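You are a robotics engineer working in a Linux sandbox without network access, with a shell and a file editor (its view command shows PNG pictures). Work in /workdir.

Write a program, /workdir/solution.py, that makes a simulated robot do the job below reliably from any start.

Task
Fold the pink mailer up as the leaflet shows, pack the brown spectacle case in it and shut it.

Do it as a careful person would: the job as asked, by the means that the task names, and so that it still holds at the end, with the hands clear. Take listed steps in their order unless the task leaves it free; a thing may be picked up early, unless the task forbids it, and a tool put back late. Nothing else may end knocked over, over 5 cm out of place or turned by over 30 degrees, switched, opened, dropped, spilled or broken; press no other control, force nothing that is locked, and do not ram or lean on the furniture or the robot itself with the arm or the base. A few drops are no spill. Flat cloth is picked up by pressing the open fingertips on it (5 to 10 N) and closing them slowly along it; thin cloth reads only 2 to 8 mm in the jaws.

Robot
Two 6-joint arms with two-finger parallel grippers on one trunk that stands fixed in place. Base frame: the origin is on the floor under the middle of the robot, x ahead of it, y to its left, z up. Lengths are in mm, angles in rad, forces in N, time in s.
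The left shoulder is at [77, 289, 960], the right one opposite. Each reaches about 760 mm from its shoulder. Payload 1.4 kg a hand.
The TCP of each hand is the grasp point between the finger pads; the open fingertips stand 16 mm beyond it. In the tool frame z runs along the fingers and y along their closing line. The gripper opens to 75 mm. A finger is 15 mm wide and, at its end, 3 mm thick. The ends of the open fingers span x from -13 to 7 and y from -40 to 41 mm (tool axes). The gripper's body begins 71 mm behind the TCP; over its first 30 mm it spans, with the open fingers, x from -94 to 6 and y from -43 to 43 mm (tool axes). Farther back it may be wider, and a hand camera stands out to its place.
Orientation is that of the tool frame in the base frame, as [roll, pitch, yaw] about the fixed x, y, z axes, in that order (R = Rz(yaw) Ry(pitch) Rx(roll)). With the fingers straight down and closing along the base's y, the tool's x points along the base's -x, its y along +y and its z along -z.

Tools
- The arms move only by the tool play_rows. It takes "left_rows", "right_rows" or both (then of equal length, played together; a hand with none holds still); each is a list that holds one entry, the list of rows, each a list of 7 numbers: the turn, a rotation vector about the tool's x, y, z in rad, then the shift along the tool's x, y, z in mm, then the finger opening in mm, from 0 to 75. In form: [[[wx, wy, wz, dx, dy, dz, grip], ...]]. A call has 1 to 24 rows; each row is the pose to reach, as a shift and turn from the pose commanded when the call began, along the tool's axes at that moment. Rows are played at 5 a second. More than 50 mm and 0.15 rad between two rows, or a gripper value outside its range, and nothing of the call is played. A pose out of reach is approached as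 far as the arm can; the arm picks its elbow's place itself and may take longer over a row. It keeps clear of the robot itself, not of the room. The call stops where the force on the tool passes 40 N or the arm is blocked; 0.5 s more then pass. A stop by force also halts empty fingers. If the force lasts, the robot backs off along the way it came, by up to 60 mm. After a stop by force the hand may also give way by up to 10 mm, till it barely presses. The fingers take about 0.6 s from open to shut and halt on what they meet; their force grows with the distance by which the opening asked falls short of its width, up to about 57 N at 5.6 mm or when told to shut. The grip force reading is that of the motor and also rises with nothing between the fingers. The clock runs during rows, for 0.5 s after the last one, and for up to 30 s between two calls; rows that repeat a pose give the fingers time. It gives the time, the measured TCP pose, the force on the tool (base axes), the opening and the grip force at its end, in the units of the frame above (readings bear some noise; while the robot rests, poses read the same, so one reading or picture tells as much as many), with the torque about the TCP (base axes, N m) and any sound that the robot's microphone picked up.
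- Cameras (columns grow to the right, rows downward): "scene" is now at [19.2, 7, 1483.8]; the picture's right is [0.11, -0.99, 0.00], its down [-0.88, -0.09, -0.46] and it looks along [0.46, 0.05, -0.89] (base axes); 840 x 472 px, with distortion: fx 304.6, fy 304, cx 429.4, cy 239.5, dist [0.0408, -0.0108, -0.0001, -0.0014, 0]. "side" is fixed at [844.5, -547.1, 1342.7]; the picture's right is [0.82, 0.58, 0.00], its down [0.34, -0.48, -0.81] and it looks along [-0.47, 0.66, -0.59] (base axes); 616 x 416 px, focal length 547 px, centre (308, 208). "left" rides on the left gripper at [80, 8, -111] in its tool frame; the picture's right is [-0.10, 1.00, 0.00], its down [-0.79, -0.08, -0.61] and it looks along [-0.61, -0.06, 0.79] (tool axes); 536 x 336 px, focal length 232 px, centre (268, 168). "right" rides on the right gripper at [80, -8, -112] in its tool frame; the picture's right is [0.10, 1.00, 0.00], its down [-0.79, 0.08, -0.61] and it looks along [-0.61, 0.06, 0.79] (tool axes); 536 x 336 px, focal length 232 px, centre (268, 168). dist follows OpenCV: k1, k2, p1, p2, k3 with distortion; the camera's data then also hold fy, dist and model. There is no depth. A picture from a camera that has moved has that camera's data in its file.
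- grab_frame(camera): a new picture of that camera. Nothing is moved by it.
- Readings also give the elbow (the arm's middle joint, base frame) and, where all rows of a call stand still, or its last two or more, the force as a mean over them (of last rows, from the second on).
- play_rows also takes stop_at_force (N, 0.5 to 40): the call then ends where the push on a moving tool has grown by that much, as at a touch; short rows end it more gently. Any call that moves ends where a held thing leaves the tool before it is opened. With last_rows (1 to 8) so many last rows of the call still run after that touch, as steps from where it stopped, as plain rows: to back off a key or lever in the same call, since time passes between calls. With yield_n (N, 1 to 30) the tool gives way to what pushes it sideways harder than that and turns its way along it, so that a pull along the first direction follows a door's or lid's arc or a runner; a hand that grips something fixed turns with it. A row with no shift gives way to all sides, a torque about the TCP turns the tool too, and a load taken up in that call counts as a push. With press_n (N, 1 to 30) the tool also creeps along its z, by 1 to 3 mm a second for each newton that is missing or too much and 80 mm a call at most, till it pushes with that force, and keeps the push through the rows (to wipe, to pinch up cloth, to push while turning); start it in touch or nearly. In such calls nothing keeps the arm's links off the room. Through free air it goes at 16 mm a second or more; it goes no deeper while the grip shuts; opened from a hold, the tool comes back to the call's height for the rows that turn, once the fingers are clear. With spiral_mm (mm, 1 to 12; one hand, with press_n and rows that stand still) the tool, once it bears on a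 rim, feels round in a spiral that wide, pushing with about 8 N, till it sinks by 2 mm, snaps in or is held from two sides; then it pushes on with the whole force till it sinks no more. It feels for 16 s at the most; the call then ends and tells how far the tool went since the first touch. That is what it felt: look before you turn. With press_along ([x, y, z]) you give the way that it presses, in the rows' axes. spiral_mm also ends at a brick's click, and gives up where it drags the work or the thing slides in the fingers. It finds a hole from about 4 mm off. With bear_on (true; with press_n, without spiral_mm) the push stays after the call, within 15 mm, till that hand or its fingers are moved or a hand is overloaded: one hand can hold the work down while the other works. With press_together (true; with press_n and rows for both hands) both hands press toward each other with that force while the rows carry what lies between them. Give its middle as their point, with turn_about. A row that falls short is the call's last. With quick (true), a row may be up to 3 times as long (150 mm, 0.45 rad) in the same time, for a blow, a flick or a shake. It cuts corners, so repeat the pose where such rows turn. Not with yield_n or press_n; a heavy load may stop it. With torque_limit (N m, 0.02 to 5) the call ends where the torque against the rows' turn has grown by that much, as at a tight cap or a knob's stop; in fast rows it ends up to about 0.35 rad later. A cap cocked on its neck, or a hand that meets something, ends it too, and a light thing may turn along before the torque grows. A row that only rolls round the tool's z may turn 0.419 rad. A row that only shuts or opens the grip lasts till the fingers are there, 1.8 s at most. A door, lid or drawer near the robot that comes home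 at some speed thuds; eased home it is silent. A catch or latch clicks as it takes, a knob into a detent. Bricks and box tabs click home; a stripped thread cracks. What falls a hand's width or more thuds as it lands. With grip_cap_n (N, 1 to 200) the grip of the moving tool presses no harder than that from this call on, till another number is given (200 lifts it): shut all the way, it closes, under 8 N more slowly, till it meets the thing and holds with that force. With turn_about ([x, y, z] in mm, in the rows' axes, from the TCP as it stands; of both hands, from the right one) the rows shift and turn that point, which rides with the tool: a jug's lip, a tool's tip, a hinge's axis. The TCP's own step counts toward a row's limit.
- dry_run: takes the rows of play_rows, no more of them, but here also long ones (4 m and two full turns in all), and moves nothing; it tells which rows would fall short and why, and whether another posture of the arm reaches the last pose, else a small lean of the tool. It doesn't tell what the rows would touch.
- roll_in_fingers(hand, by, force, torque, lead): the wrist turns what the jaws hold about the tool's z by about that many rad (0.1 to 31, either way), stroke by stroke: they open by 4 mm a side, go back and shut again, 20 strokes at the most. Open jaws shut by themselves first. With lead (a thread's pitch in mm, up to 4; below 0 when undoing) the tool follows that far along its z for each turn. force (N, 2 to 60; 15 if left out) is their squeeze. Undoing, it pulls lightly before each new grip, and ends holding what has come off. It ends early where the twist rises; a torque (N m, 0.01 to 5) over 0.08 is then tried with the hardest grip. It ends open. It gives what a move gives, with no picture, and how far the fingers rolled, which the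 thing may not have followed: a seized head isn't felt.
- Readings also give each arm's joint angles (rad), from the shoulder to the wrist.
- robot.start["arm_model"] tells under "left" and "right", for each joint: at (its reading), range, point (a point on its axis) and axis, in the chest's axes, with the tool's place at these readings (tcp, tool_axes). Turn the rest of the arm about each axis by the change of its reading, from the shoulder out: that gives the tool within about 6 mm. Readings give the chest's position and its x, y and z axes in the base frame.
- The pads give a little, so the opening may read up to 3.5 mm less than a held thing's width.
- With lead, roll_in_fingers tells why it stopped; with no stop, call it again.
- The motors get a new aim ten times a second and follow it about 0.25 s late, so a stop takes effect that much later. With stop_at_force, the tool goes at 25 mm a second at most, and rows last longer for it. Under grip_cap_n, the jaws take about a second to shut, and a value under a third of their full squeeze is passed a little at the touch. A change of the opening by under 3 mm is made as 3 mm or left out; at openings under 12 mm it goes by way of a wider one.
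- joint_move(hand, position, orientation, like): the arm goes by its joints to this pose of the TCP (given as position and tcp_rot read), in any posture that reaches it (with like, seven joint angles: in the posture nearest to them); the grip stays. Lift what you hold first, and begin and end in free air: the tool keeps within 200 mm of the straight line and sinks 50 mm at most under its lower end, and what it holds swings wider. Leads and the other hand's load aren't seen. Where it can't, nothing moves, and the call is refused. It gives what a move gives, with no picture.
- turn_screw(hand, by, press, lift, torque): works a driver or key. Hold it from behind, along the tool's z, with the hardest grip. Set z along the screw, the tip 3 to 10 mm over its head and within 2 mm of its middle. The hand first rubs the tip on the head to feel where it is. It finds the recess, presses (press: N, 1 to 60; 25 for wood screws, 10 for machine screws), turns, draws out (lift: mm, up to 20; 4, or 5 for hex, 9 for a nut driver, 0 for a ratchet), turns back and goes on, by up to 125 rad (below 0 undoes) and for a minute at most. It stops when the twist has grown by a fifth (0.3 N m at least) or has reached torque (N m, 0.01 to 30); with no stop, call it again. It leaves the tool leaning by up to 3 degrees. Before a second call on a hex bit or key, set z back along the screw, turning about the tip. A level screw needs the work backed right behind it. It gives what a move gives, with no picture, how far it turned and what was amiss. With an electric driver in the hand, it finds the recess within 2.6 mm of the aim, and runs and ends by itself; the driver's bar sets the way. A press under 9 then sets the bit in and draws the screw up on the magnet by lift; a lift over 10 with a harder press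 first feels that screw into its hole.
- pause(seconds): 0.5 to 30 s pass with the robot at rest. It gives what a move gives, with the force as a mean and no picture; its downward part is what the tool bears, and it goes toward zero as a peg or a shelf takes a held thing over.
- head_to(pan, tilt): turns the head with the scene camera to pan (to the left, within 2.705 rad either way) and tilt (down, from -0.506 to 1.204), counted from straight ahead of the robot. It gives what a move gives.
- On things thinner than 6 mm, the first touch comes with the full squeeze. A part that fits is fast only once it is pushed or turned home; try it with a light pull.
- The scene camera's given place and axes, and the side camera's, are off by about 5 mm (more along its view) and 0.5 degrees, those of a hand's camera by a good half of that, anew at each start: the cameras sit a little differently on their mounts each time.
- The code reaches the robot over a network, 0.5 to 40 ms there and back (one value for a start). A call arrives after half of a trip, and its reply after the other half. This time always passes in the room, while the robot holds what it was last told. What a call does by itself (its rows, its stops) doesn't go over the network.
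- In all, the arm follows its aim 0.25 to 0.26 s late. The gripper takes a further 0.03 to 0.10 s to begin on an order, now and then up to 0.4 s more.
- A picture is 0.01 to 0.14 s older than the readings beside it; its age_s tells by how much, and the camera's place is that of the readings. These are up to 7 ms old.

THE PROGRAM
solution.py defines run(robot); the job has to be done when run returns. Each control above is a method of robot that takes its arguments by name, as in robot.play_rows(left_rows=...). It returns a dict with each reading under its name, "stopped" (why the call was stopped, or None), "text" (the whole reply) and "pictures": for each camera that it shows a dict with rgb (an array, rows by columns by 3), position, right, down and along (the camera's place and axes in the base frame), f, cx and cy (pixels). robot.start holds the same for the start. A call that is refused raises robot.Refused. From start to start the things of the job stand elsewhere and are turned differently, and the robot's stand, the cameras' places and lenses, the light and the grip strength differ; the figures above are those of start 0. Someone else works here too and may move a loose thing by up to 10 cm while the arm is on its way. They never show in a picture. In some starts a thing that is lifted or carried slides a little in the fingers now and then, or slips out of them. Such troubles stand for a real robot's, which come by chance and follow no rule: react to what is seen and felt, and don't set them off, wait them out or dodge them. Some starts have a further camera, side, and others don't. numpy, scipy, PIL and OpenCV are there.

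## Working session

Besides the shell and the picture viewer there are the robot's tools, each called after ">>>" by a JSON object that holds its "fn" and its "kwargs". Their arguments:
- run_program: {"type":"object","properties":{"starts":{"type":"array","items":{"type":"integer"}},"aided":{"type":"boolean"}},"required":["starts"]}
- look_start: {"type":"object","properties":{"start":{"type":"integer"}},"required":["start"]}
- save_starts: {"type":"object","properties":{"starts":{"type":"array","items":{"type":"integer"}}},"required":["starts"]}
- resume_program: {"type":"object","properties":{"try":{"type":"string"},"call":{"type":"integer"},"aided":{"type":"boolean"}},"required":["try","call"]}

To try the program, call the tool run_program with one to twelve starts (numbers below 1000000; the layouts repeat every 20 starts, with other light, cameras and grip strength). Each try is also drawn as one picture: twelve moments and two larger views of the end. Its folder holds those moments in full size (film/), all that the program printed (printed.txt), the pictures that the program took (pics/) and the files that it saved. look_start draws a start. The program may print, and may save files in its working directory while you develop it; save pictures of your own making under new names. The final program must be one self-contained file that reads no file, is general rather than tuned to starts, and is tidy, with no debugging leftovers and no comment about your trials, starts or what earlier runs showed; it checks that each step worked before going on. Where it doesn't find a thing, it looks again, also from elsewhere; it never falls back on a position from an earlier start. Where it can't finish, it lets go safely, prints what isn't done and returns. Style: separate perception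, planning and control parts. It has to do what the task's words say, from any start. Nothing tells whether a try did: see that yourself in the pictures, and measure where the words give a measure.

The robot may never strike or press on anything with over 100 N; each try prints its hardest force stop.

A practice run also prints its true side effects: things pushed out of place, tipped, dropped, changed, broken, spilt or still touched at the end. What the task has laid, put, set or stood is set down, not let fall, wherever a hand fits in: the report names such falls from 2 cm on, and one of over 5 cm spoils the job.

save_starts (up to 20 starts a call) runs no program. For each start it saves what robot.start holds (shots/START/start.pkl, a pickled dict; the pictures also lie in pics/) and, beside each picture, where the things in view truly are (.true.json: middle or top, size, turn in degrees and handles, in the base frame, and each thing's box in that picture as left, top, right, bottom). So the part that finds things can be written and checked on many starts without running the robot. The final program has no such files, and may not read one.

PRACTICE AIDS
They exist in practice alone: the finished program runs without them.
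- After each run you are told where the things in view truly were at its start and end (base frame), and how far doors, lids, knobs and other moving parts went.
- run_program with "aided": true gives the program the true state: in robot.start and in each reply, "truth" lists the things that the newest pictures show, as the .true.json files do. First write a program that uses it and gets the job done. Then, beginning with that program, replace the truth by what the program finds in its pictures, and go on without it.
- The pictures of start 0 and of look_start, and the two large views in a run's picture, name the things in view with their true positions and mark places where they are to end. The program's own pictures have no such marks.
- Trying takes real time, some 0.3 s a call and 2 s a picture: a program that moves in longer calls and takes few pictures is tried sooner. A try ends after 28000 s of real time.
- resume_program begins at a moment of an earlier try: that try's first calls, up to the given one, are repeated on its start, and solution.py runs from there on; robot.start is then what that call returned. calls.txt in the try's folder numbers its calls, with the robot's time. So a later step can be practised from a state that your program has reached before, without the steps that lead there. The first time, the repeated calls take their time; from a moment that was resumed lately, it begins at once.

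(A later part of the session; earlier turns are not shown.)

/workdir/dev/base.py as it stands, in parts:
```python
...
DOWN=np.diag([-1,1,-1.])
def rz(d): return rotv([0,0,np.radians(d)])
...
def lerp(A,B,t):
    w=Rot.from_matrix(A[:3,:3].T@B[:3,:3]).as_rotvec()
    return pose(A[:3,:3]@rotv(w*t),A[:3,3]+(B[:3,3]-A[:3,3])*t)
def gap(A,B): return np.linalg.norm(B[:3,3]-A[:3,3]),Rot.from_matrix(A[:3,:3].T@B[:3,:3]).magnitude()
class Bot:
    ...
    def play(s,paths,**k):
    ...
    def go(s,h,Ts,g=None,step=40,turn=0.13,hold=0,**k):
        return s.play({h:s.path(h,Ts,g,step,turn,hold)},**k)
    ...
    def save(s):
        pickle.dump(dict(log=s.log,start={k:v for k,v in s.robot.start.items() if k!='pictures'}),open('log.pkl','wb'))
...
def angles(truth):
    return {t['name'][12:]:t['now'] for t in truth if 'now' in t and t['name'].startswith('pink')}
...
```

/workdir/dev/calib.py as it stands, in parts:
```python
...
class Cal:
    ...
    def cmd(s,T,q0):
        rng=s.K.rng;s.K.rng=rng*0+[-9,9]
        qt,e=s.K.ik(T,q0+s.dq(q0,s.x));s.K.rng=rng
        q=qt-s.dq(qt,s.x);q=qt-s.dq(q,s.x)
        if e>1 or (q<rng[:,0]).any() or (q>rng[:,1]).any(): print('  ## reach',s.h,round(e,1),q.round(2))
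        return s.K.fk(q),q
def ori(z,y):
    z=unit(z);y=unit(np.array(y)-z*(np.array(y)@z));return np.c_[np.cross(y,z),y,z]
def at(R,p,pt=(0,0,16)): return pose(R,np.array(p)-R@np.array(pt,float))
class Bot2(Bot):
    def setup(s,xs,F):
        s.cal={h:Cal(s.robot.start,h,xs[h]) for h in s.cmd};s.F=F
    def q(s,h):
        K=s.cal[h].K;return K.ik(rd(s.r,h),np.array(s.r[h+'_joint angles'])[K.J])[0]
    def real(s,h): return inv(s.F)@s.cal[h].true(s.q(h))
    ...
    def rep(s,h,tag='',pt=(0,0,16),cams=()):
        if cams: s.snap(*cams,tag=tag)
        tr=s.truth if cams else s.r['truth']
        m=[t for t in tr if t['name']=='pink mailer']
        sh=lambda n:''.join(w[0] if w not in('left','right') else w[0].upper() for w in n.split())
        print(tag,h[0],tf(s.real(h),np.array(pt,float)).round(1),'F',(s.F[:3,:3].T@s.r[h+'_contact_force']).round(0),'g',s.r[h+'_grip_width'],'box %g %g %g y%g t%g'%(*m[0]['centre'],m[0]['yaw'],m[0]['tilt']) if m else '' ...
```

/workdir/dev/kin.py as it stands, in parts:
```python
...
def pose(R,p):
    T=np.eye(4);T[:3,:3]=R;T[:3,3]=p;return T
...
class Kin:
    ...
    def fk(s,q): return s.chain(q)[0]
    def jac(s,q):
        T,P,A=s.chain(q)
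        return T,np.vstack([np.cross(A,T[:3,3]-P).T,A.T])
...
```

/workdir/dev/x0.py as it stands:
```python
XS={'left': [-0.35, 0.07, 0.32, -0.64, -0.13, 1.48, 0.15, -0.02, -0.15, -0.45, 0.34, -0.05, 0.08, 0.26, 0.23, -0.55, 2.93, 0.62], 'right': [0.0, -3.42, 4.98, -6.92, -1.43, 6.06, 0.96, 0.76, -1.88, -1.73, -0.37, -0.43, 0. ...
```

>>> {"fn": "run_program", "kwargs": {"starts": [0,9,23]}}

```text
start 0: the program ran to its end; ended at 73 s after 68 calls; force stops 0; side effects: none; picture: runs/008_start0/film.png
truly, at the start (base frame, mm): pink mailer middle [401.0, 27.0, 741.0], turned -80.0 degrees; brown spectacle case middle [606.0, -123.0, 756.0], turned -175.0 degrees; pink mailer inside top [405.0, 28.0, 743.0], turned -80.0 degrees; pink mailer left front ear middle [301.0, 131.0, 741.0], turned to -0.0 degrees (shut 90.0, open 0.0); pink mailer left outer wall middle [380.0, 149.0, 741.0], turned to -0.0 degrees (shut 90.0, open 0.0); pink mailer front wall middle [321.0, 13.0, 741.0], turned to 0.0 degrees (shut 90.0, open 0.0); pink mailer left wall top middle [375.0, 178.0, 741.0], turned to 0.0 degrees (shut 90.0, open 0.0); pink mailer left inner wall middle [370.0, 206.0, 741.0], turned to 0.0 degrees (shut 90.0, open 0.0); pink mailer right front ear middle [342.0, -105.0, 741.0], turned to -0.0 degrees (shut 90.0, open 0.0); pink mailer left back ear middle [460.0, 159.0, 741.0], turned to 0.0 degrees (shut 90.0, open 0.0); pink mailer right wall top middle [428.0, -123.0, 741.0], turned to 0.0 degrees (shut 90.0, open 0.0); pink mailer right outer wall middle [423.0, -95.0, 741.0], turned to -0.0 degrees (shut 90.0, open 0.0); pink mailer back wall middle [482.0, 41.0, 741.0], turned to -0.0 degrees (shut 90.0, open 0.0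); pink mailer right inner wall middle [433.0, -151.0, 741.0], turned to 0.0 degrees (shut 90.0, open 0.0); pink mailer left lid wing middle [544.0, 159.0, 741.0], turned to 0.0 degrees (shut 90.0, open 0.0); pink mailer right back ear middle [501.0, -77.0, 741.0], turned to 0.0 degrees (shut 90.0, open 0.0)
truly, at the end (base frame, mm): pink mailer middle [401.0, 27.0, 741.0], turned -80.0 degrees; brown spectacle case middle [606.0, -123.0, 756.0], turned -175.0 degrees; pink mailer inside top [405.0, 28.0, 743.0], turned -80.0 degrees; pink mailer left inner wall middle [370.0, 206.0, 741.0], turned to 0.0 degrees (shut 90.0, open 0.0); pink mailer left wall top middle [375.0, 178.0, 741.0], turned to 0.0 degrees (shut 90.0, open 0.0); pink mailer left outer wall middle [380.0, 149.0, 741.0], turned to -0.0 degrees (shut 90.0, open 0.0); pink mailer left front ear middle [301.0, 131.0, 741.0], turned to -0.0 degrees (shut 90.0, open 0.0); pink mailer left back ear middle [460.0, 159.0, 741.0], turned to 0.0 degrees (shut 90.0, open 0.0); pink mailer right inner wall middle [433.0, -151.0, 741.0], turned to 0.0 degrees (shut 90.0, open 0.0); pink mailer right front ear middle [342.0, -105.0, 741.0], turned to -0.0 degrees (shut 90.0, open 0.0); pink mailer right wall top middle [428.0, -123.0, 741.0], turned to 0.0 degrees (shut 90.0, open 0.0); pink mailer right outer wall middle [423.0, -95.0, 741.0], turned to -0.0 degrees (shut 90.0, open 0.0); pink mailer left lid wing middle [544.0, 159.0, 741.0], turned to 0.0 degrees (shut 90.0, open 0.0); pink mailer front wall middle [321.0, 13.0, 741.0], turned to 0.0 degrees (shut 90.0, open 0.0); pink mailer back wall middle [482.0, 41.0, 741.0], turned to -0.0 degrees (shut 90.0, open 0.0); pink mailer right back ear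 middle [501.0, -77.0, 741.0], turned to 0.0 degrees (shut 90.0, open 0.0)
truly, parts that move: pink mailer left front ear turns from 90 (shut) to 0 (open) degrees: -0 at the start, -0 to -0 on the way, -0 at the end; pink mailer left outer wall turns from 90 (shut) to 0 (open) degrees: -0 at the start, -0 to -0 on the way, -0 at the end; pink mailer front wall turns from 90 (shut) to 0 (open) degrees: 0 at the start, 0 to 0 on the way, 0 at the end; pink mailer left wall top turns from 90 (shut) to 0 (open) degrees: 0 at the start, 0 to 0 on the way, 0 at the end; pink mailer left inner wall turns from 90 (shut) to 0 (open) degrees: 0 at the start, 0 to 0 on the way, 0 at the end; pink mailer right front ear turns from 90 (shut) to 0 (open) degrees: -0 at the start, -0 to -0 on the way, -0 at the end; pink mailer left back ear turns from 90 (shut) to 0 (open) degrees: 0 at the start, 0 to 0 on the way, 0 at the end; pink mailer right wall top turns from 90 (shut) to 0 (open) degrees: 0 at the start, 0 to 0 on the way, 0 at the end

start 9: the program ran to its end; ended at 71 s after 68 calls; force stops 0; side effects: none; picture: runs/008_start9/film.png
truly, at the start (base frame, mm): pink mailer middle [378.0, 250.0, 741.0], turned -15.0 degrees; brown spectacle case middle [622.0, -6.0, 756.0], turned -87.0 degrees; pink mailer inside top [379.0, 253.0, 743.0], turned -15.0 degrees; pink mailer left outer wall middle [258.0, 282.0, 741.0], turned to -0.0 degrees (shut 90.0, open 0.0); pink mailer left wall top middle [230.0, 289.0, 741.0], turned to 0.0 degrees (shut 90.0, open 0.0); pink mailer left inner wall middle [203.0, 296.0, 741.0], turned to 0.0 degrees (shut 90.0, open 0.0); pink mailer left back ear middle [283.0, 358.0, 741.0], turned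 to 0.0 degrees (shut 90.0, open 0.0); pink mailer left front ear middle [241.0, 202.0, 741.0], turned to -0.0 degrees (shut 90.0, open 0.0); pink mailer left lid wing middle [318.0, 435.0, 741.0], turned to 0.0 degrees (shut 90.0, open 0.0); pink mailer back wall middle [399.0, 329.0, 741.0], turned to -0.0 degrees (shut 90.0, open 0.0); pink mailer front wall middle [357.0, 171.0, 741.0], turned to 0.0 degrees (shut 90.0, open 0.0); pink mailer lid middle [420.0, 406.0, 741.0], turned to -0.0 degrees (shut 90.0, open 0.0); pink mailer tuck flap middle [440.0, 481.0, 741.0], turned to -0.0 degrees (shut 90.0, open 0.0); pink mailer right outer wall middle [497.0, 217.0, 741.0], turned to -0.0 degrees (shut 90.0, open 0.0); pink mailer right back ear middle [514.0, 297.0, 741.0], turned to 0.0 degrees (shut 90.0, open 0.0); pink mailer right front ear middle [472.0, 141.0, 741.0], turned to -0.0 degrees (shut 90.0, open 0.0)
truly, at the end (base frame, mm): pink mailer middle [378.0, 250.0, 741.0], turned -15.0 degrees; brown spectacle case middle [622.0, -6.0, 756.0], turned -87.0 degrees; pink mailer inside top [379.0, 253.0, 743.0], turned -15.0 degrees; pink mailer front wall middle [357.0, 171.0, 741.0], turned to 0.0 degrees (shut 90.0, open 0.0); pink mailer left front ear middle [241.0, 202.0, 741.0], turned to -0.0 degrees (shut 90.0, open 0.0); pink mailer right front ear middle [472.0, 141.0, 741.0], turned to -0.0 degrees (shut 90.0, open 0.0); pink mailer left outer wall middle [258.0, 282.0, 741.0], turned to -0.0 degrees (shut 90.0, open 0.0); pink mailer back wall middle [399.0, 329.0, 741.0], turned to -0.0 degrees (shut 90.0, open 0.0); pink mailer right outer wall middle [497.0, 217.0, 741.0], turned to -0.0 degrees (shut 90.0, open 0.0); pink mailer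 left wall top middle [230.0, 289.0, 741.0], turned to 0.0 degrees (shut 90.0, open 0.0); pink mailer right wall top middle [525.0, 210.0, 741.0], turned to 0.0 degrees (shut 90.0, open 0.0); pink mailer left back ear middle [283.0, 358.0, 741.0], turned to 0.0 degrees (shut 90.0, open 0.0); pink mailer right back ear middle [514.0, 297.0, 741.0], turned to 0.0 degrees (shut 90.0, open 0.0); pink mailer left inner wall middle [203.0, 296.0, 741.0], turned to 0.0 degrees (shut 90.0, open 0.0); pink mailer right inner wall middle [553.0, 203.0, 741.0], turned to 0.0 degrees (shut 90.0, open 0.0); pink mailer lid middle [420.0, 406.0, 741.0], turned to -0.0 degrees (shut 90.0, open 0.0)
truly, parts that move: pink mailer left outer wall turns from 90 (shut) to 0 (open) degrees: -0 at the start, -0 to -0 on the way, -0 at the end; pink mailer left wall top turns from 90 (shut) to 0 (open) degrees: 0 at the start, 0 to 0 on the way, 0 at the end; pink mailer left inner wall turns from 90 (shut) to 0 (open) degrees: 0 at the start, 0 to 0 on the way, 0 at the end; pink mailer left back ear turns from 90 (shut) to 0 (open) degrees: 0 at the start, 0 to 0 on the way, 0 at the end; pink mailer left front ear turns from 90 (shut) to 0 (open) degrees: -0 at the start, -0 to -0 on the way, -0 at the end; pink mailer left lid wing turns from 90 (shut) to 0 (open) degrees: 0 at the start, 0 to 0 on the way, 0 at the end; pink mailer back wall turns from 90 (shut) to 0 (open) degrees: -0 at the start, -0 to -0 on the way, -0 at the end; pink mailer front wall turns from 90 (shut) to 0 (open) degrees: 0 at the start, 0 to 0 on the way, 0 at the end

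start 23: the program ran to its end; ended at 72 s after 68 calls; force stops 0; side effects: none; picture: runs/008_start23/film.png
truly, at the start (base frame, mm): pink mailer middle [282.0, 93.0, 741.0], turned -40.0 degrees; brown spectacle case middle [563.0, -41.0, 756.0], turned -128.0 degrees; pink mailer inside top [285.0, 96.0, 743.0], turned -40.0 degrees; pink mailer lid middle [387.0, 217.0, 741.0], turned to -0.0 degrees (shut 90.0, open 0.0); pink mailer tuck flap middle [436.0, 276.0, 741.0], turned to -0.0 degrees (shut 90.0, open 0.0); pink mailer left lid wing middle [307.0, 286.0, 741.0], turned to 0.0 degrees (shut 90.0, open 0.0); pink mailer back wall middle [335.0, 155.0, 741.0], turned to -0.0 degrees (shut 90.0, open 0.0); pink mailer right lid wing middle [468.0, 150.0, 741.0], turned to 0.0 degrees (shut 90.0, open 0.0); pink mailer left back ear middle [242.0, 231.0, 741.0], turned to 0.0 degrees (shut 90.0, open 0.0); pink mailer right back ear middle [426.0, 77.0, 741.0], turned to 0.0 degrees (shut 90.0, open 0.0); leaflet middle [626.0, 327.0, 873.0], turned -38.0 degrees; pink mailer left outer wall middle [187.0, 172.0, 741.0], turned to -0.0 degrees (shut 90.0, open 0.0); pink mailer left wall top middle [165.0, 191.0, 741.0], turned to 0.0 degrees (shut 90.0, open 0.0); pink mailer right outer wall middle [377.0, 13.0, 741.0], turned to -0.0 degrees (shut 90.0, open 0.0); pink mailer left inner wall middle [143.0, 209.0, 741.0], turned to 0.0 degrees (shut 90.0, open 0.0); pink mailer right wall top middle [399.0, -6.0, 741.0], turned to 0.0 degrees (shut 90.0, open 0.0)
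truly, at the end (base frame, mm): pink mailer middle [282.0, 93.0, 741.0], turned -40.0 degrees; brown spectacle case middle [563.0, -41.0, 756.0], turned -128.0 degrees; pink mailer inside top [285.0, 96.0, 743.0], turned -40.0 degrees; pink mailer lid middle [387.0, 217.0, 741.0], turned to -0.0 degrees (shut 90.0, open 0.0); pink mailer back wall middle [335.0, 155.0, 741.0], turned to -0.0 degrees (shut 90.0, open 0.0); pink mailer left lid wing middle [307.0, 286.0, 741.0], turned to 0.0 degrees (shut 90.0, open 0.0); pink mailer tuck flap middle [436.0, 276.0, 741.0], turned to -0.0 degrees (shut 90.0, open 0.0); pink mailer left back ear middle [242.0, 231.0, 741.0], turned to 0.0 degrees (shut 90.0, open 0.0); pink mailer right lid wing middle [468.0, 150.0, 741.0], turned to 0.0 degrees (shut 90.0, open 0.0); pink mailer right back ear middle [426.0, 77.0, 741.0], turned to 0.0 degrees (shut 90.0, open 0.0); pink mailer left outer wall middle [187.0, 172.0, 741.0], turned to -0.0 degrees (shut 90.0, open 0.0); pink mailer right front ear middle [322.0, -46.0, 741.0], turned to -0.0 degrees (shut 90.0, open 0.0); pink mailer right outer wall middle [377.0, 13.0, 741.0], turned to -0.0 degrees (shut 90.0, open 0.0); pink mailer left wall top middle [165.0, 191.0, 741.0], turned to 0.0 degrees (shut 90.0, open 0.0); pink mailer right inner wall middle [421.0, -24.0, 741.0], turned to 0.0 degrees (shut 90.0, open 0.0); pink mailer right wall top middle [399.0, -6.0, 741.0], turned to 0.0 degrees (shut 90.0, open 0.0)
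truly, parts that move: pink mailer lid turns from 90 (shut) to 0 (open) degrees: -0 at the start, -0 to -0 on the way, -0 at the end; pink mailer tuck flap turns from 90 (shut) to 0 (open) degrees: -0 at the start, -0 to -0 on the way, -0 at the end; pink mailer left lid wing turns from 90 (shut) to 0 (open) degrees: 0 at the start, 0 to 0 on the way, 0 at the end; pink mailer back wall turns from 90 (shut) to 0 (open) degrees: -0 at the start, -0 to -0 on the way, -0 at the end; pink mailer right lid wing turns from 90 (shut) to 0 (open) degrees: 0 at the start, 0 to 0 on the way, 0 at the end; pink mailer left back ear turns from 90 (shut) to 0 (open) degrees: 0 at the start, 0 to 0 on the way, 0 at the end; pink mailer right back ear turns from 90 (shut) to 0 (open) degrees: 0 at the start, 0 to 0 on the way, 0 at the end; pink mailer left outer wall turns from 90 (shut) to 0 (open) degrees: -0 at the start, -0 to -0 on the way, -0 at the end
```

```bash
cd /workdir/dev; cat > fr.py <<'E'
import pickle,glob,numpy as np
np.set_printoptions(suppress=True,linewidth=200,precision=2)
for f in sorted(glob.glob('../runs/*/fr.pkl')):
    log,_=pickle.load(open(f,'rb'))
    for h in('left','right'):
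        A=np.degrees(np.array([l[h] for l in log]));c,q,q2=A[:,0],A[:,1],A[:,2]
        e=(c-q)[1:];m=q[1:]-q2[:-1]
        P=np.where(m>.3,e,np.nan);N=np.where(m<-.3,e,np.nan)
        print(f[8:18],h,'pos',np.nanmean(P,0),'sd',np.nanstd(P,0),'neg',np.nanmean(N,0),'sd',np.nanstd(N,0),'settle',np.abs(q2-q)[1::2].mean(0))
E
python3 fr.py
```

```text
008_start0 left pos [0.22 0.71 0.1  0.27 0.32 0.3 ] sd [0.13 0.15 0.26 0.21 0.16 0.15] neg [-0.29 -0.48 -0.57 -0.2  -0.28 -0.38] sd [0.11 0.16 0.17 0.19 0.14 0.14] settle [0.02 0.04 0.06 0.05 0.03 0.03]
008_start0 right pos [0.17 0.71 0.26 0.17 0.3  0.19] sd [0.13 0.18 0.28 0.21 0.17 0.13] neg [-0.22 -0.57 -0.5  -0.25 -0.33 -0.25] sd [0.13 0.12 0.22 0.22 0.14 0.11] settle [0.02 0.02 0.04 0.05 0.02 0.04]
008_start2 left pos [0.13 0.64 0.14 0.34 0.2  0.3 ] sd [0.09 0.15 0.37 0.28 0.16 0.18] neg [-0.21 -0.6  -0.49 -0.18 -0.37 -0.36] sd [0.13 0.18 0.31 0.24 0.15 0.19] settle [0.03 0.04 0.05 0.06 0.04 0.04]
008_start2 right pos [0.25 0.7  0.14 0.2  0.34 0.32] sd [0.12 0.23 0.33 0.23 0.14 0.18] neg [-0.12 -0.51 -0.54 -0.17 -0.32 -0.2 ] sd [0.15 0.21 0.33 0.27 0.12 0.18] settle [0.02 0.04 0.06 0.05 0.03 0.02]
008_start9 left pos [0.22 0.51 0.28 0.2  0.25 0.26] sd [0.08 0.15 0.18 0.2  0.12 0.15] neg [-0.19 -0.71 -0.42 -0.13 -0.41 -0.3 ] sd [0.09 0.14 0.21 0.19 0.14 0.16] settle [0.02 0.04 0.04 0.05 0.02 0.03]
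008_start9 right pos [0.14 0.56 0.24 0.27 0.31 0.25] sd [0.1  0.13 0.17 0.18 0.13 0.15] neg [-0.24 -0.62 -0.51 -0.16 -0.35 -0.27] sd [0.09 0.12 0.19 0.18 0.15 0.13] settle [0.03 0.06 0.05 0.06 0.04 0.04]
```

```bash
cd /workdir/dev; cat >> calib.py <<'E'
KP=np.array([80,80,80,10,10,10.]);FR=np.radians([.25,.65,.45,.25,.32,.28]);BI=np.radians([0,.05,-.12,.03,-.03,0])
class Bot3(Bot2):
    def plan(s,h,way,step=12,turn=.1):
        # way: list of (pose in the box frame, force, grip)
        c=s.cal[h];q=s.q(h);out=[];sg=np.zeros(6)
        if not hasattr(s,'last'): s.last={}
        A,f0=s.last.get(h,(s.real(h),np.zeros(3)));g0=s.g[h]
        for w in way:
            B,f,g=(list(w)+[None]*2)[:3] if isinstance(w,tuple) else (w,None,None)
            f=np.zeros(3) if f is None else np.array(f,float);g=g0 if g is None else g
            d,a=gap(A,B);n=int(max(d/step,a/turn,np.linalg.norm(f-f0)/4))+1
            for i in range(n):
                t=(i+1)/n;T=lerp(A,B,t);_,q2=c.cmd(s.F@T,q)
                sg=np.where(np.abs(q2-q)>.001,np.sign(q2-q),sg);q=q2
                _,J=c.K.jac(q);dq=J[:3].T@(s.F[:3,:3]@(f0+(f-f0)*t))/1000/KP
                out.append((c.K.fk(q+dq+FR*sg+BI),g0+(g-g0)*t))
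            A,f0,g0=B,f,g
        s.last[h]=(A,f0)
        res=[];P=s.cmd[h]
        for T,g in out:
            d,a=gap(P,T);n=int(max(d/48,a/.145))+1
            res+=[(lerp(P,T,(i+1)/n),g) for i in range(n)];P=T
        return res
    def do(s,step=12,turn=.1,**ways): return s.play({h:s.plan(h,w if isinstance(w,list) else [w],step,turn) for h,w in ways.items()})
E
cat > e6.py <<'E'
def run(robot):
    b=Bot3(robot);b.setup(XS,pose(rz(-80),[401,27,740]))
    Rr=ori([-.4,0,-1],[0,1,0]);Rr=Rr if Rr[0,0]>0 else Rr@rz(180)
    Rl=ori([.05,.1,-1],[0,1,0]);Rl=Rl if Rl[0,0]<0 else Rl@rz(180)
    sg=-np.sign(Rl[1,1]);pt=(3,37.5*sg,16)
    H=at(Rr,[85,30,2.8],(3,0,16))
    b.do(40,right=(at(Rr,[85,30,60],(3,0,16)),None,0),left=at(Rl,[-65,-118,60],pt))
    b.do(right=[H,(H,[0,0,-14])]);b.rep('right','hold',cams=['side'])
    def arc(a,r=51): 
        u=np.array([0,-np.cos(np.radians(a)),np.sin(np.radians(a))]);return at(Rl,[-65,-56.5,0]+r*u,pt),u
    b.do(left=[at(Rl,[-65,-116,10],pt),(at(Rl,[-65,-116,0],pt),[0,0,-1])]);b.rep('left','down',pt)
    T,u=arc(0);b.do(4,left=[(T,[0,1,-1]),(T,[0,6,-1])],right=[(H,[0,0,-14]),(H,[0,0,-14]),(H,[0,-4,-14])]);b.rep('left','push',pt,['left'])
    for a in(10,20,30,45):
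        T,u=arc(a);b.do(4,left=(T,-5*u+[0,0,1]));b.rep('left',f'{a}',pt,['left','side'])
    b.do(right=(H,[0,0,-14]))
    for a in(55,75,95,115,135,155):
        b.do(8,left=[arc(k,40)[0] for k in range(45,a+1,10)]);b.rep('left',f'to{a}',pt)
        b.do(left=[arc(k,40)[0] for k in range(a,14,-10)]);b.rep('left','off',pt,['side'])
        if angles(b.truth).get('front wall',9)<3: return b.save()
    b.r=robot.pause(seconds=20);b.rep('left','   +20s',pt)
    b.save()
E
cat kin.py base.py model.py calib.py x0.py e6.py > ../solution.py
```

```text
(no output)
```

>>> {"fn": "run_program", "kwargs": {"starts": [0], "aided": true}}

```text
start 0: the program ran to its end; ended at 19 s after 22 calls; force stops 0; side effects: sale mailer is still touched; picture: runs/009_start0/film.png
truly, at the start (base frame, mm): pink mailer middle [401.0, 27.0, 741.0], turned -80.0 degrees; brown spectacle case middle [606.0, -123.0, 756.0], turned -175.0 degrees; pink mailer inside top [405.0, 28.0, 743.0], turned -80.0 degrees; pink mailer left front ear middle [301.0, 131.0, 741.0], turned to -0.0 degrees (shut 90.0, open 0.0); pink mailer left outer wall middle [380.0, 149.0, 741.0], turned to -0.0 degrees (shut 90.0, open 0.0); pink mailer front wall middle [321.0, 13.0, 741.0], turned to 0.0 degrees (shut 90.0, open 0.0); pink mailer left wall top middle [375.0, 178.0, 741.0], turned to 0.0 degrees (shut 90.0, open 0.0); pink mailer left inner wall middle [370.0, 206.0, 741.0], turned to 0.0 degrees (shut 90.0, open 0.0); pink mailer right front ear middle [342.0, -105.0, 741.0], turned to -0.0 degrees (shut 90.0, open 0.0); pink mailer left back ear middle [460.0, 159.0, 741.0], turned to 0.0 degrees (shut 90.0, open 0.0); pink mailer right wall top middle [428.0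, -123.0, 741.0], turned to 0.0 degrees (shut 90.0, open 0.0); pink mailer right outer wall middle [423.0, -95.0, 741.0], turned to -0.0 degrees (shut 90.0, open 0.0); pink mailer back wall middle [482.0, 41.0, 741.0], turned to -0.0 degrees (shut 90.0, open 0.0); pink mailer right inner wall middle [433.0, -151.0, 741.0], turned to 0.0 degrees (shut 90.0, open 0.0); pink mailer left lid wing middle [544.0, 159.0, 741.0], turned to 0.0 degrees (shut 90.0, open 0.0); pink mailer right back ear middle [501.0, -77.0, 741.0], turned to 0.0 degrees (shut 90.0, open 0.0)
truly, at the end (base frame, mm): pink mailer middle [406.0, 29.0, 741.0], turned -83.0 degrees; brown spectacle case middle [606.0, -123.0, 756.0], turned -175.0 degrees; pink mailer inside top [410.0, 30.0, 743.0], turned -83.0 degrees; pink mailer right outer wall middle [421.0, -94.0, 742.0], turned to 0.0 degrees (shut 90.0, open 0.0); pink mailer right back ear middle [501.0, -79.0, 742.0], turned to 0.0 degrees (shut 90.0, open 0.0); pink mailer front wall middle [325.0, 19.0, 742.0], turned to 1.4 degrees (shut 90.0, open 0.0); pink mailer left front ear middle [310.0, 138.0, 742.0], turned to 0.0 degrees (shut 90.0, open 0.0); pink mailer right wall top middle [425.0, -122.0, 742.0], turned to -0.0 degrees (shut 90.0, open 0.0); pink mailer right inner wall middle [429.0, -150.0, 742.0], turned to -0.0 degrees (shut 90.0, open 0.0); pink mailer left outer wall middle [390.0, 152.0, 742.0], turned to 0.0 degrees (shut 90.0, open 0.0); pink mailer back wall middle [487.0, 40.0, 741.0], turned to 0.0 degrees (shut 90.0, open 0.0); pink mailer right front ear middle [341.0, -99.0, 742.0], turned to 0.0 degrees (shut 90.0, open 0.0); pink mailer left wall top middle [386.0, 181.0, 742.0], turned to 0.0 degrees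 (shut 90.0, open 0.0); pink mailer right lid wing middle [582.0, -54.0, 742.0], turned to 0.0 degrees (shut 90.0, open 0.0); pink mailer left inner wall middle [383.0, 209.0, 742.0], turned to 0.0 degrees (shut 90.0, open 0.0); pink mailer left back ear middle [471.0, 158.0, 742.0], turned to 0.0 degrees (shut 90.0, open 0.0)
truly, parts that move: pink mailer left front ear turns from 90 (shut) to 0 (open) degrees: -0 at the start, -0 to -0 on the way, 0 at the end; pink mailer left outer wall turns from 90 (shut) to 0 (open) degrees: -0 at the start, -0 to -0 on the way, 0 at the end; pink mailer front wall turns from 90 (shut) to 0 (open) degrees: 0 at the start, 0 to 1.4 on the way, 1.4 at the end; pink mailer left wall top turns from 90 (shut) to 0 (open) degrees: 0 at the start, 0 to 0 on the way, 0 at the end; pink mailer left inner wall turns from 90 (shut) to 0 (open) degrees: 0 at the start, 0 to 0 on the way, 0 at the end; pink mailer right front ear turns from 90 (shut) to 0 (open) degrees: -0 at the start, -0 to -0 on the way, 0 at the end; pink mailer left back ear turns from 90 (shut) to 0 (open) degrees: 0 at the start, 0 to 0 on the way, 0 at the end; pink mailer right wall top turns from 90 (shut) to 0 (open) degrees: 0 at the start, 0 to 0 on the way, -0 at the end
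hold r [82.3 26.2  3.5] F [ 1.  0. 15.] g 0.0 box 401 27 741 y-80 t0 
down l [ -66.6 -118.7   -0.2] F [ 0. -0.  7.] g 74.8 box 401 27 741 y-80 t0 
push l [-70.8 -97.9   0.7] F [-0. -3.  2.] g 75.1 box 405 29 741 y-82 t0 
10 l [-54.6 -83.6  13.8] F [-1. -1. -1.] g 75.1 box 406 29 741 y-83 t0 fw=1.4
20 l [-57.2 -82.   16.2] F [-0. -1. -0.] g 74.8 box 406 29 741 y-83 t0 fw=1.4
30 l [-59.3 -81.9  23.8] F [ 1. -1. -2.] g 74.8 box 406 29 741 y-83 t0 fw=1.4
45 l [-59.7 -76.1  33.7] F [-1. -1. -1.] g 75.1 box 406 29 741 y-83 t0 fw=1.4
to55 l [-64.7 -79.3  33.9] F [-1. -1.  0.] g 75.1 box 406 29 741 y-83 t0 fw=1.4
off l [-65.7 -95.7   9.4] F [-2.  0.  1.] g 75.1 box 406 29 741 y-83 t0 fw=1.4
```

```bash
cd /workdir/dev; cat > e6.py <<'E'
def run(robot):
    b=Bot3(robot);b.setup(XS,pose(rz(-80),[401,27,740]))
    Rr=ori([-.5,-.25,-1],[0,1,0]);Rr=Rr if Rr[0,0]>0 else Rr@rz(180)
    Rl=ori([.05,.17,-1],[0,1,0]);Rl=Rl if Rl[0,0]<0 else Rl@rz(180)
    G=30;sg=-np.sign(Rl[1,1]);pt=(3,G/2*sg,16);X=-30
    H=at(Rr,[X+5,42,2.8],(6,0,16))
    b.do(40,right=(at(Rr,[X+5,42,60],(3,0,16)),None,0),left=(at(Rl,[X,-118,60],pt),None,G))
    b.do(right=[H,(H,[0,0,-12])]);b.rep('right','hold',cams=['side'])
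    def arc(a,r=51): 
        u=np.array([0,-np.cos(np.radians(a)),np.sin(np.radians(a))]);return at(Rl,[X,-56.5,0]+r*u,pt),u
    b.do(left=[at(Rl,[X,-116,10],pt),(at(Rl,[X,-116,0],pt),[0,0,0])]);b.rep('left','down',pt)
    T,u=arc(0);b.do(4,left=[(T,[0,1,-1]),(T,[0,6,-1])],right=[(H,[0,0,-12]),(H,[0,0,-12]),(H,[0,-4,-12])]);b.rep('left','push',pt,['left'])
    for a in(10,20,30,45):
        T,u=arc(a);b.do(4,left=(T,-5*u+[0,0,1]));b.rep('left',f'{a}',pt,['left','side'])
    b.do(right=(H,[0,0,-12]))
    for a in(55,75,95,115,135,155):
        b.do(8,left=[(arc(k,40)[0],None,0) for k in range(45,a+1,10)]);b.rep('left',f'to{a}',pt)
        b.do(left=[arc(k,40)[0] for k in range(a,14,-10)]);b.rep('left','off',pt,['side'])
        if angles(b.truth).get('front wall',9)<3: return b.save()
    b.r=robot.pause(seconds=20);b.rep('left','   +20s',pt)
    b.save()
E
cat kin.py base.py model.py calib.py x0.py e6.py > ../solution.py
```

```text
(no output)
```

>>> {"fn": "run_program", "kwargs": {"starts": [0], "aided": true}}

```text
start 0: the program ran to its end; ended at 17 s after 22 calls; force stops 0; side effects: none; picture: runs/010_start0/film.png
truly, at the start (base frame, mm): pink mailer middle [401.0, 27.0, 741.0], turned -80.0 degrees; brown spectacle case middle [606.0, -123.0, 756.0], turned -175.0 degrees; pink mailer inside top [405.0, 28.0, 743.0], turned -80.0 degrees; pink mailer left front ear middle [301.0, 131.0, 741.0], turned to -0.0 degrees (shut 90.0, open 0.0); pink mailer left outer wall middle [380.0, 149.0, 741.0], turned to -0.0 degrees (shut 90.0, open 0.0); pink mailer front wall middle [321.0, 13.0, 741.0], turned to 0.0 degrees (shut 90.0, open 0.0); pink mailer left wall top middle [375.0, 178.0, 741.0], turned to 0.0 degrees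 (shut 90.0, open 0.0); pink mailer left inner wall middle [370.0, 206.0, 741.0], turned to 0.0 degrees (shut 90.0, open 0.0); pink mailer right front ear middle [342.0, -105.0, 741.0], turned to -0.0 degrees (shut 90.0, open 0.0); pink mailer left back ear middle [460.0, 159.0, 741.0], turned to 0.0 degrees (shut 90.0, open 0.0); pink mailer right wall top middle [428.0, -123.0, 741.0], turned to 0.0 degrees (shut 90.0, open 0.0); pink mailer right outer wall middle [423.0, -95.0, 741.0], turned to -0.0 degrees (shut 90.0, open 0.0); pink mailer back wall middle [482.0, 41.0, 741.0], turned to -0.0 degrees (shut 90.0, open 0.0); pink mailer right inner wall middle [433.0, -151.0, 741.0], turned to 0.0 degrees (shut 90.0, open 0.0); pink mailer left lid wing middle [544.0, 159.0, 741.0], turned to 0.0 degrees (shut 90.0, open 0.0); pink mailer right back ear middle [501.0, -77.0, 741.0], turned to 0.0 degrees (shut 90.0, open 0.0)
truly, at the end (base frame, mm): pink mailer middle [401.0, 27.0, 741.0], turned -80.0 degrees; brown spectacle case middle [606.0, -123.0, 756.0], turned -175.0 degrees; pink mailer inside top [405.0, 28.0, 743.0], turned -80.0 degrees; pink mailer right front ear middle [342.0, -105.0, 741.0], turned to -0.0 degrees (shut 90.0, open 0.0); pink mailer left front ear middle [301.0, 131.0, 741.0], turned to -0.0 degrees (shut 90.0, open 0.0); pink mailer front wall middle [321.0, 13.0, 741.0], turned to 0.0 degrees (shut 90.0, open 0.0); pink mailer left outer wall middle [380.0, 149.0, 741.0], turned to -0.0 degrees (shut 90.0, open 0.0); pink mailer right outer wall middle [423.0, -95.0, 741.0], turned to -0.0 degrees (shut 90.0, open 0.0); pink mailer left wall top middle [375.0, 178.0, 741.0], turned to 0.0 degrees (shut 90.0, open 0.0);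 pink mailer right wall top middle [428.0, -123.0, 741.0], turned to 0.0 degrees (shut 90.0, open 0.0); pink mailer right inner wall middle [433.0, -151.0, 741.0], turned to 0.0 degrees (shut 90.0, open 0.0); pink mailer left inner wall middle [370.0, 206.0, 741.0], turned to 0.0 degrees (shut 90.0, open 0.0); pink mailer left back ear middle [460.0, 159.0, 741.0], turned to 0.0 degrees (shut 90.0, open 0.0); pink mailer back wall middle [482.0, 41.0, 741.0], turned to -0.0 degrees (shut 90.0, open 0.0); pink mailer right back ear middle [501.0, -77.0, 741.0], turned to 0.0 degrees (shut 90.0, open 0.0); pink mailer left lid wing middle [544.0, 159.0, 741.0], turned to 0.0 degrees (shut 90.0, open 0.0)
truly, parts that move: pink mailer left front ear turns from 90 (shut) to 0 (open) degrees: -0 at the start, -0 to -0 on the way, -0 at the end; pink mailer left outer wall turns from 90 (shut) to 0 (open) degrees: -0 at the start, -0 to -0 on the way, -0 at the end; pink mailer front wall turns from 90 (shut) to 0 (open) degrees: 0 at the start, 0 to 0 on the way, 0 at the end; pink mailer left wall top turns from 90 (shut) to 0 (open) degrees: 0 at the start, 0 to 0 on the way, 0 at the end; pink mailer left inner wall turns from 90 (shut) to 0 (open) degrees: 0 at the start, 0 to 0 on the way, 0 at the end; pink mailer right front ear turns from 90 (shut) to 0 (open) degrees: -0 at the start, -0 to -0 on the way, -0 at the end; pink mailer left back ear turns from 90 (shut) to 0 (open) degrees: 0 at the start, 0 to 0 on the way, 0 at the end; pink mailer right wall top turns from 90 (shut) to 0 (open) degrees: 0 at the start, 0 to 0 on the way, 0 at the end
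  ## reach right 12.2 [ 0.66  1.43  0.11  1.62  1.08 -1.25]
  !! None ['left hand out of reach, approached as far as the arm can: row 8 (row 8: the arm would meet the other arm; short by 6.0 mm and 0.052 rad)', 'right hand out of reach, approached as far as the arm can: row 8 (row 8: the arm would meet the other arm; short by 6.0 mm and 0.035 rad)']
  ## reach right 5.9 [ 0.66  1.4   0.21  1.55  1.08 -1.25]
  ## reach right 5.3 [ 0.66  1.44  0.17  1.55  1.08 -1.25]
  ## reach right 3.2 [ 0.66  1.44  0.22  1.5   1.08 -1.25]
  ## reach right 2.1 [ 0.66  1.48  0.18  1.5   1.08 -1.25]
  ## reach right 1.2 [ 0.66  1.52  0.14  1.49  1.08 -1.25]
  ## reach right 1.2 [ 0.66  1.52  0.14  1.49  1.08 -1.25]
  ## reach right 1.2 [ 0.66  1.52  0.14  1.49  1.08 -1.25]
  ## reach right 1.2 [ 0.66  1.52  0.14  1.49  1.08 -1.25]
  ## reach right 1.2 [ 0.66  1.52  0.14  1.49  1.08 -1.25]
hold r [ 90.9 -97.4  68.9] F [ 1. -1. -0.] g 0.0 box 401 27 741 y-80 t0 
down l [-49.9 -99.6  66.7] F [-1. -0.  1.] g 30.0 box 401 27 741 y-80 t0 
  ## reach right 1.2 [ 0.66  1.56  0.06  1.53  1.08 -1.25]
  ## reach right 1.2 [ 0.66  1.56  0.06  1.53  1.08 -1.25]
  ## reach right 1.2 [ 0.66  1.56  0.06  1.53  1.08 -1.25]
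  ## reach right 1.2 [ 0.66  1.56  0.06  1.53  1.08 -1.25]
push l [-73.3 -65.   67.3] F [-1. -1.  1.] g 30.0 box 401 27 741 y-80 t0 
10 l [-67.3 -61.8  78.8] F [-1. -0. -0.] g 30.0 box 401 27 741 y-80 t0 
20 l [-71.5 -63.4  84.4] F [ 1.  0. -2.] g 30.0 box 401 27 741 y-80 t0 
30 l [-72.3 -62.7  93.7] F [ 1.  0. -1.] g 30.0 box 401 27 741 y-80 t0 
45 l [-76.9 -62.1  99.4] F [-1. -1. -0.] g 30.0 box 401 27 741 y-80 t0 
  ## reach right 1.2 [ 0.66  1.56  0.06  1.53  1.08 -1.25]
  ## reach right 1.2 [ 0.66  1.56  0.06  1.53  1.08 -1.25]
to55 l [-77.9 -66.3  98.1] F [-1. -1. -1.] g 0.0 box 401 27 741 y-80 t0 
off l [-64.1 -82.7  75.5] F [-1.  1.  1.] g 0.0 box 401 27 741 y-80 t0
```

```bash
cd /workdir/dev; cat > e6.py <<'E'
def run(robot):
    b=Bot3(robot);b.setup(XS,pose(rz(-80),[401,27,740]))
    b.go('right',pose(DOWN,[300,-300,950]))
    def R(roll): 
        Rl=ori([0,-np.sin(np.radians(roll)),-np.cos(np.radians(roll))],[0,1,0]);return Rl if Rl[0,0]<0 else Rl@rz(180)
    sg=np.sign(R(0)[1,1]);X=-45;G=70
    pin=lambda g:(3,g/2*sg,16);pout=lambda g:(3,-g/2*sg,16)
    P=[X,-46,2.8]
    b.do(40,left=(at(R(-2),[X,-46,30],pin(G)),None,G))
    b.do(left=[at(R(-2),P,pin(G)),(at(R(-2),P,pin(G)),[0,0,-10])]);b.rep('left','down',pin(G),['left']);b.rep('left','out',pout(G))
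    b.play({'left':[(b.cmd['left'],0)]*3},grip_cap_n=6);b.rep('left','squeeze',pin(G));G=b.r['left_grip_width'];print(b.r['left_grasp_force'])
    for roll in(5,10,20,30,40):
        b.do(left=[(at(R(roll),P,pin(G)),[0,0,-10],0)],turn=.06);G=b.r['left_grip_width'];b.rep('left',f'roll{roll}',pin(G),['left','side']);b.rep('left','out',pout(G))
    b.play({'left':[(b.cmd['left'],75)]*3});b.rep('left','open',pin(75))
    b.do(left=at(R(30),[X,-40,80],pin(75)));b.rep('left','up',pin(75),['side'])
    b.save()
E
cat kin.py base.py model.py calib.py x0.py e6.py > ../solution.py
```

```text
(no output)
```

>>> {"fn": "run_program", "kwargs": {"starts": [0], "aided": true}}

```text
start 0: the program ran to its end; ended at 23 s after 23 calls; force stops 0; side effects: none; picture: runs/011_start0/film.png
truly, at the start (base frame, mm): pink mailer middle [401.0, 27.0, 741.0], turned -80.0 degrees; brown spectacle case middle [606.0, -123.0, 756.0], turned -175.0 degrees; pink mailer inside top [405.0, 28.0, 743.0], turned -80.0 degrees; pink mailer left front ear middle [301.0, 131.0, 741.0], turned to -0.0 degrees (shut 90.0, open 0.0); pink mailer left outer wall middle [380.0, 149.0, 741.0], turned to -0.0 degrees (shut 90.0, open 0.0); pink mailer front wall middle [321.0, 13.0, 741.0], turned to 0.0 degrees (shut 90.0, open 0.0); pink mailer left wall top middle [375.0, 178.0, 741.0], turned to 0.0 degrees (shut 90.0, open 0.0); pink mailer left inner wall middle [370.0, 206.0, 741.0], turned to 0.0 degrees (shut 90.0, open 0.0); pink mailer right front ear middle [342.0, -105.0, 741.0], turned to -0.0 degrees (shut 90.0, open 0.0); pink mailer left back ear middle [460.0, 159.0, 741.0], turned to 0.0 degrees (shut 90.0, open 0.0); pink mailer right wall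 top middle [428.0, -123.0, 741.0], turned to 0.0 degrees (shut 90.0, open 0.0); pink mailer right outer wall middle [423.0, -95.0, 741.0], turned to -0.0 degrees (shut 90.0, open 0.0); pink mailer back wall middle [482.0, 41.0, 741.0], turned to -0.0 degrees (shut 90.0, open 0.0); pink mailer right inner wall middle [433.0, -151.0, 741.0], turned to 0.0 degrees (shut 90.0, open 0.0); pink mailer left lid wing middle [544.0, 159.0, 741.0], turned to 0.0 degrees (shut 90.0, open 0.0); pink mailer right back ear middle [501.0, -77.0, 741.0], turned to 0.0 degrees (shut 90.0, open 0.0)
truly, at the end (base frame, mm): pink mailer middle [425.0, 17.0, 742.0], turned -80.0 degrees; brown spectacle case middle [622.0, -128.0, 756.0], turned -173.0 degrees; pink mailer inside top [429.0, 18.0, 743.0], turned -80.0 degrees; pink mailer front wall middle [345.0, 3.0, 742.0], turned to 0.3 degrees (shut 90.0, open 0.0); pink mailer left front ear middle [325.0, 121.0, 742.0], turned to 0.2 degrees (shut 90.0, open 0.0); pink mailer left outer wall middle [404.0, 140.0, 742.0], turned to 0.4 degrees (shut 90.0, open 0.0); pink mailer left wall top middle [399.0, 168.0, 742.0], turned to 0.0 degrees (shut 90.0, open 0.0); pink mailer left inner wall middle [394.0, 196.0, 742.0], turned to 0.0 degrees (shut 90.0, open 0.0); pink mailer right front ear middle [366.0, -114.0, 742.0], turned to 0.1 degrees (shut 90.0, open 0.0); pink mailer back wall middle [506.0, 31.0, 742.0], turned to 0.0 degrees (shut 90.0, open 0.0); pink mailer left back ear middle [484.0, 149.0, 742.0], turned to 0.1 degrees (shut 90.0, open 0.0); pink mailer right outer wall middle [447.0, -105.0, 742.0], turned to 0.4 degrees (shut 90.0, open 0.0); pink mailer right wall top middle [452.0, -133.0, 742.0], turned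 to 0.0 degrees (shut 90.0, open 0.0); pink mailer right back ear middle [525.0, -87.0, 742.0], turned to 0.5 degrees (shut 90.0, open 0.0); pink mailer right inner wall middle [456.0, -161.0, 742.0], turned to 0.0 degrees (shut 90.0, open 0.0); pink mailer left lid wing middle [569.0, 149.0, 742.0], turned to 0.0 degrees (shut 90.0, open 0.0)
truly, parts that move: pink mailer left front ear turns from 90 (shut) to 0 (open) degrees: -0 at the start, -0 to 0.2 on the way, 0.2 at the end; pink mailer left outer wall turns from 90 (shut) to 0 (open) degrees: -0 at the start, -0 to 0.4 on the way, 0.4 at the end; pink mailer front wall turns from 90 (shut) to 0 (open) degrees: 0 at the start, 0 to 14 on the way, 0.3 at the end; pink mailer left wall top turns from 90 (shut) to 0 (open) degrees: 0 at the start, 0 to 0 on the way, 0 at the end; pink mailer left inner wall turns from 90 (shut) to 0 (open) degrees: 0 at the start, 0 to 0 on the way, 0 at the end; pink mailer right front ear turns from 90 (shut) to 0 (open) degrees: -0 at the start, -0 to 0.1 on the way, 0.1 at the end; pink mailer left back ear turns from 90 (shut) to 0 (open) degrees: 0 at the start, 0 to 0.1 on the way, 0.1 at the end; pink mailer right wall top turns from 90 (shut) to 0 (open) degrees: 0 at the start, 0 to 0 on the way, 0 at the end
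down l [-45.6 -46.8   1.3] F [ 1. -0. 11.] g 69.4 box 401 27 741 y-80 t0 
out l [ -45.5 -116.8   -0.8] F [ 1. -0. 11.] g 69.4 box 401 27 741 y-80 t0 
squeeze l [-45.1 -46.3   1.5] F [ 0. -2. 12.] g 59.1 box 398 26 741 y-80 t0 
7.9
roll5 l [-45.4 -50.2   1.2] F [-1. -3.  9.] g 58.9 box 398 26 741 y-80 t0 fw=8.8
out l [ -45.4 -108.9    6.7] F [-1. -3.  9.] g 58.9 box 398 26 741 y-80 t0 fw=8.8
roll10 l [-45.3 -50.1   1.4] F [-1. -3. 10.] g 58.6 box 398 26 741 y-80 t0 fw=14
out l [ -45.3 -107.8   11.5] F [-1. -3. 10.] g 58.6 box 398 26 741 y-80 t0 fw=14
roll20 l [-43.8 -53.7   1.9] F [ 0. -2.  8.] g 34.3 box 396 26 741 y-80 t0 
out l [-43.8 -86.   13.3] F [ 0. -2.  8.] g 34.3 box 396 26 741 y-80 t0 
roll30 l [-42.9 -55.8   1.8] F [-2. -3.  9.] g 14.6 box 395 25 741 y-80 t0 
out l [-43.  -68.4   9.1] F [-2. -3.  9.] g 14.6 box 395 25 741 y-80 t0 
  ## reach left 0.0 [ 0.58  1.36  0.69  1.64  1.12 -0.98]
roll40 l [-27.9 -39.   -6.3] F [-8. -9. 14.] g 0.0 box 403 20 741 y-79 t0 
out l [-27.9 -39.   -6.3] F [-8. -9. 14.] g 0.0 box 403 20 741 y-79 t0 
open l [-13.9 -10.6  -5.7] F [-10. -13.  26.] g 72.9 box 428 12 741 y-79 t0 Rbe=0.5
  ## reach left 0.0 [ 0.59  1.29  0.78  1.6   1.13 -0.96]
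  ## reach left 0.0 [ 0.6   1.23  0.85  1.57  1.14 -0.95]
  ## reach left 0.0 [ 0.61  1.17  0.91  1.55  1.15 -0.93]
up l [-44.4 -38.3  75.5] F [ 1.  2. -1.] g 75.1 box 425 17 742 y-80 t0 Rbe=0.5
```

```bash
cd /workdir/dev; cat > e8.py <<'E'
def run(robot):
    b=Bot3(robot);b.setup(XS,pose(rz(-80),[401,27,740]))
    Rr=ori([-.4,0,-1],[-1,0,0]);H=at(Rr,[75,0,2.8])
    def R(t): return ori([np.sin(np.radians(t)),0,-np.cos(np.radians(t))],[-1,0,0])
    pt=(2,37.5,16);P=lambda x,z,t:at(R(t),[x,0,z],pt)
    b.do(40,right=(at(Rr,[75,0,60]),None,0),left=P(-216,50,6))
    b.do(right=[H,(H,[0,0,-12])],left=[P(-215,8,6),P(-214,0,6)]);b.rep('right','hold',cams=['side']);b.rep('left','down',pt)
    b.do(4,left=[(P(-206,0,6),[1,0,-1]),(P(-206,0,6),[5,0,-1])]);b.rep('left','push',pt)
    b.do(5,left=(P(-204,20,6),[5,0,1]));b.rep('left','lift',pt)
    b.do(5,left=(P(-203,22,30),[4,0,0]));b.rep('left','tilt30',pt)
    b.do(5,left=(P(-200,22,50),[3,0,0]));b.rep('left','tilt50',pt,['side','left'])
    b.do(5,left=(P(-185,15,55),[1,0,0]));b.rep('left','in',pt,['side','left'])
    def arc(a,r=42): return P(-98-r*np.cos(np.radians(a)),r*np.sin(np.radians(a)),max(55-max(a-15,0)*.7,5))
    b.do(8,left=arc(15));b.rep('left','15',pt,['side','left'])
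    for a in(30,50,70,90,110,130,150):
        b.do(left=[arc(k) for k in range(20,a+1,10)]);b.rep('left',f'to{a}',pt,['side'])
        b.do(left=[arc(k) for k in range(a,9,-10)]);b.rep('left','off',pt,['side'])
        if angles(b.truth).get('left outer wall',9)<1 and a>60: return b.save()
    b.r=robot.pause(seconds=20);b.rep('left','   +20s',pt)
    b.save()
E
cat kin.py base.py model.py calib.py x0.py e8.py > ../solution.py
```

```text
(no output)
```

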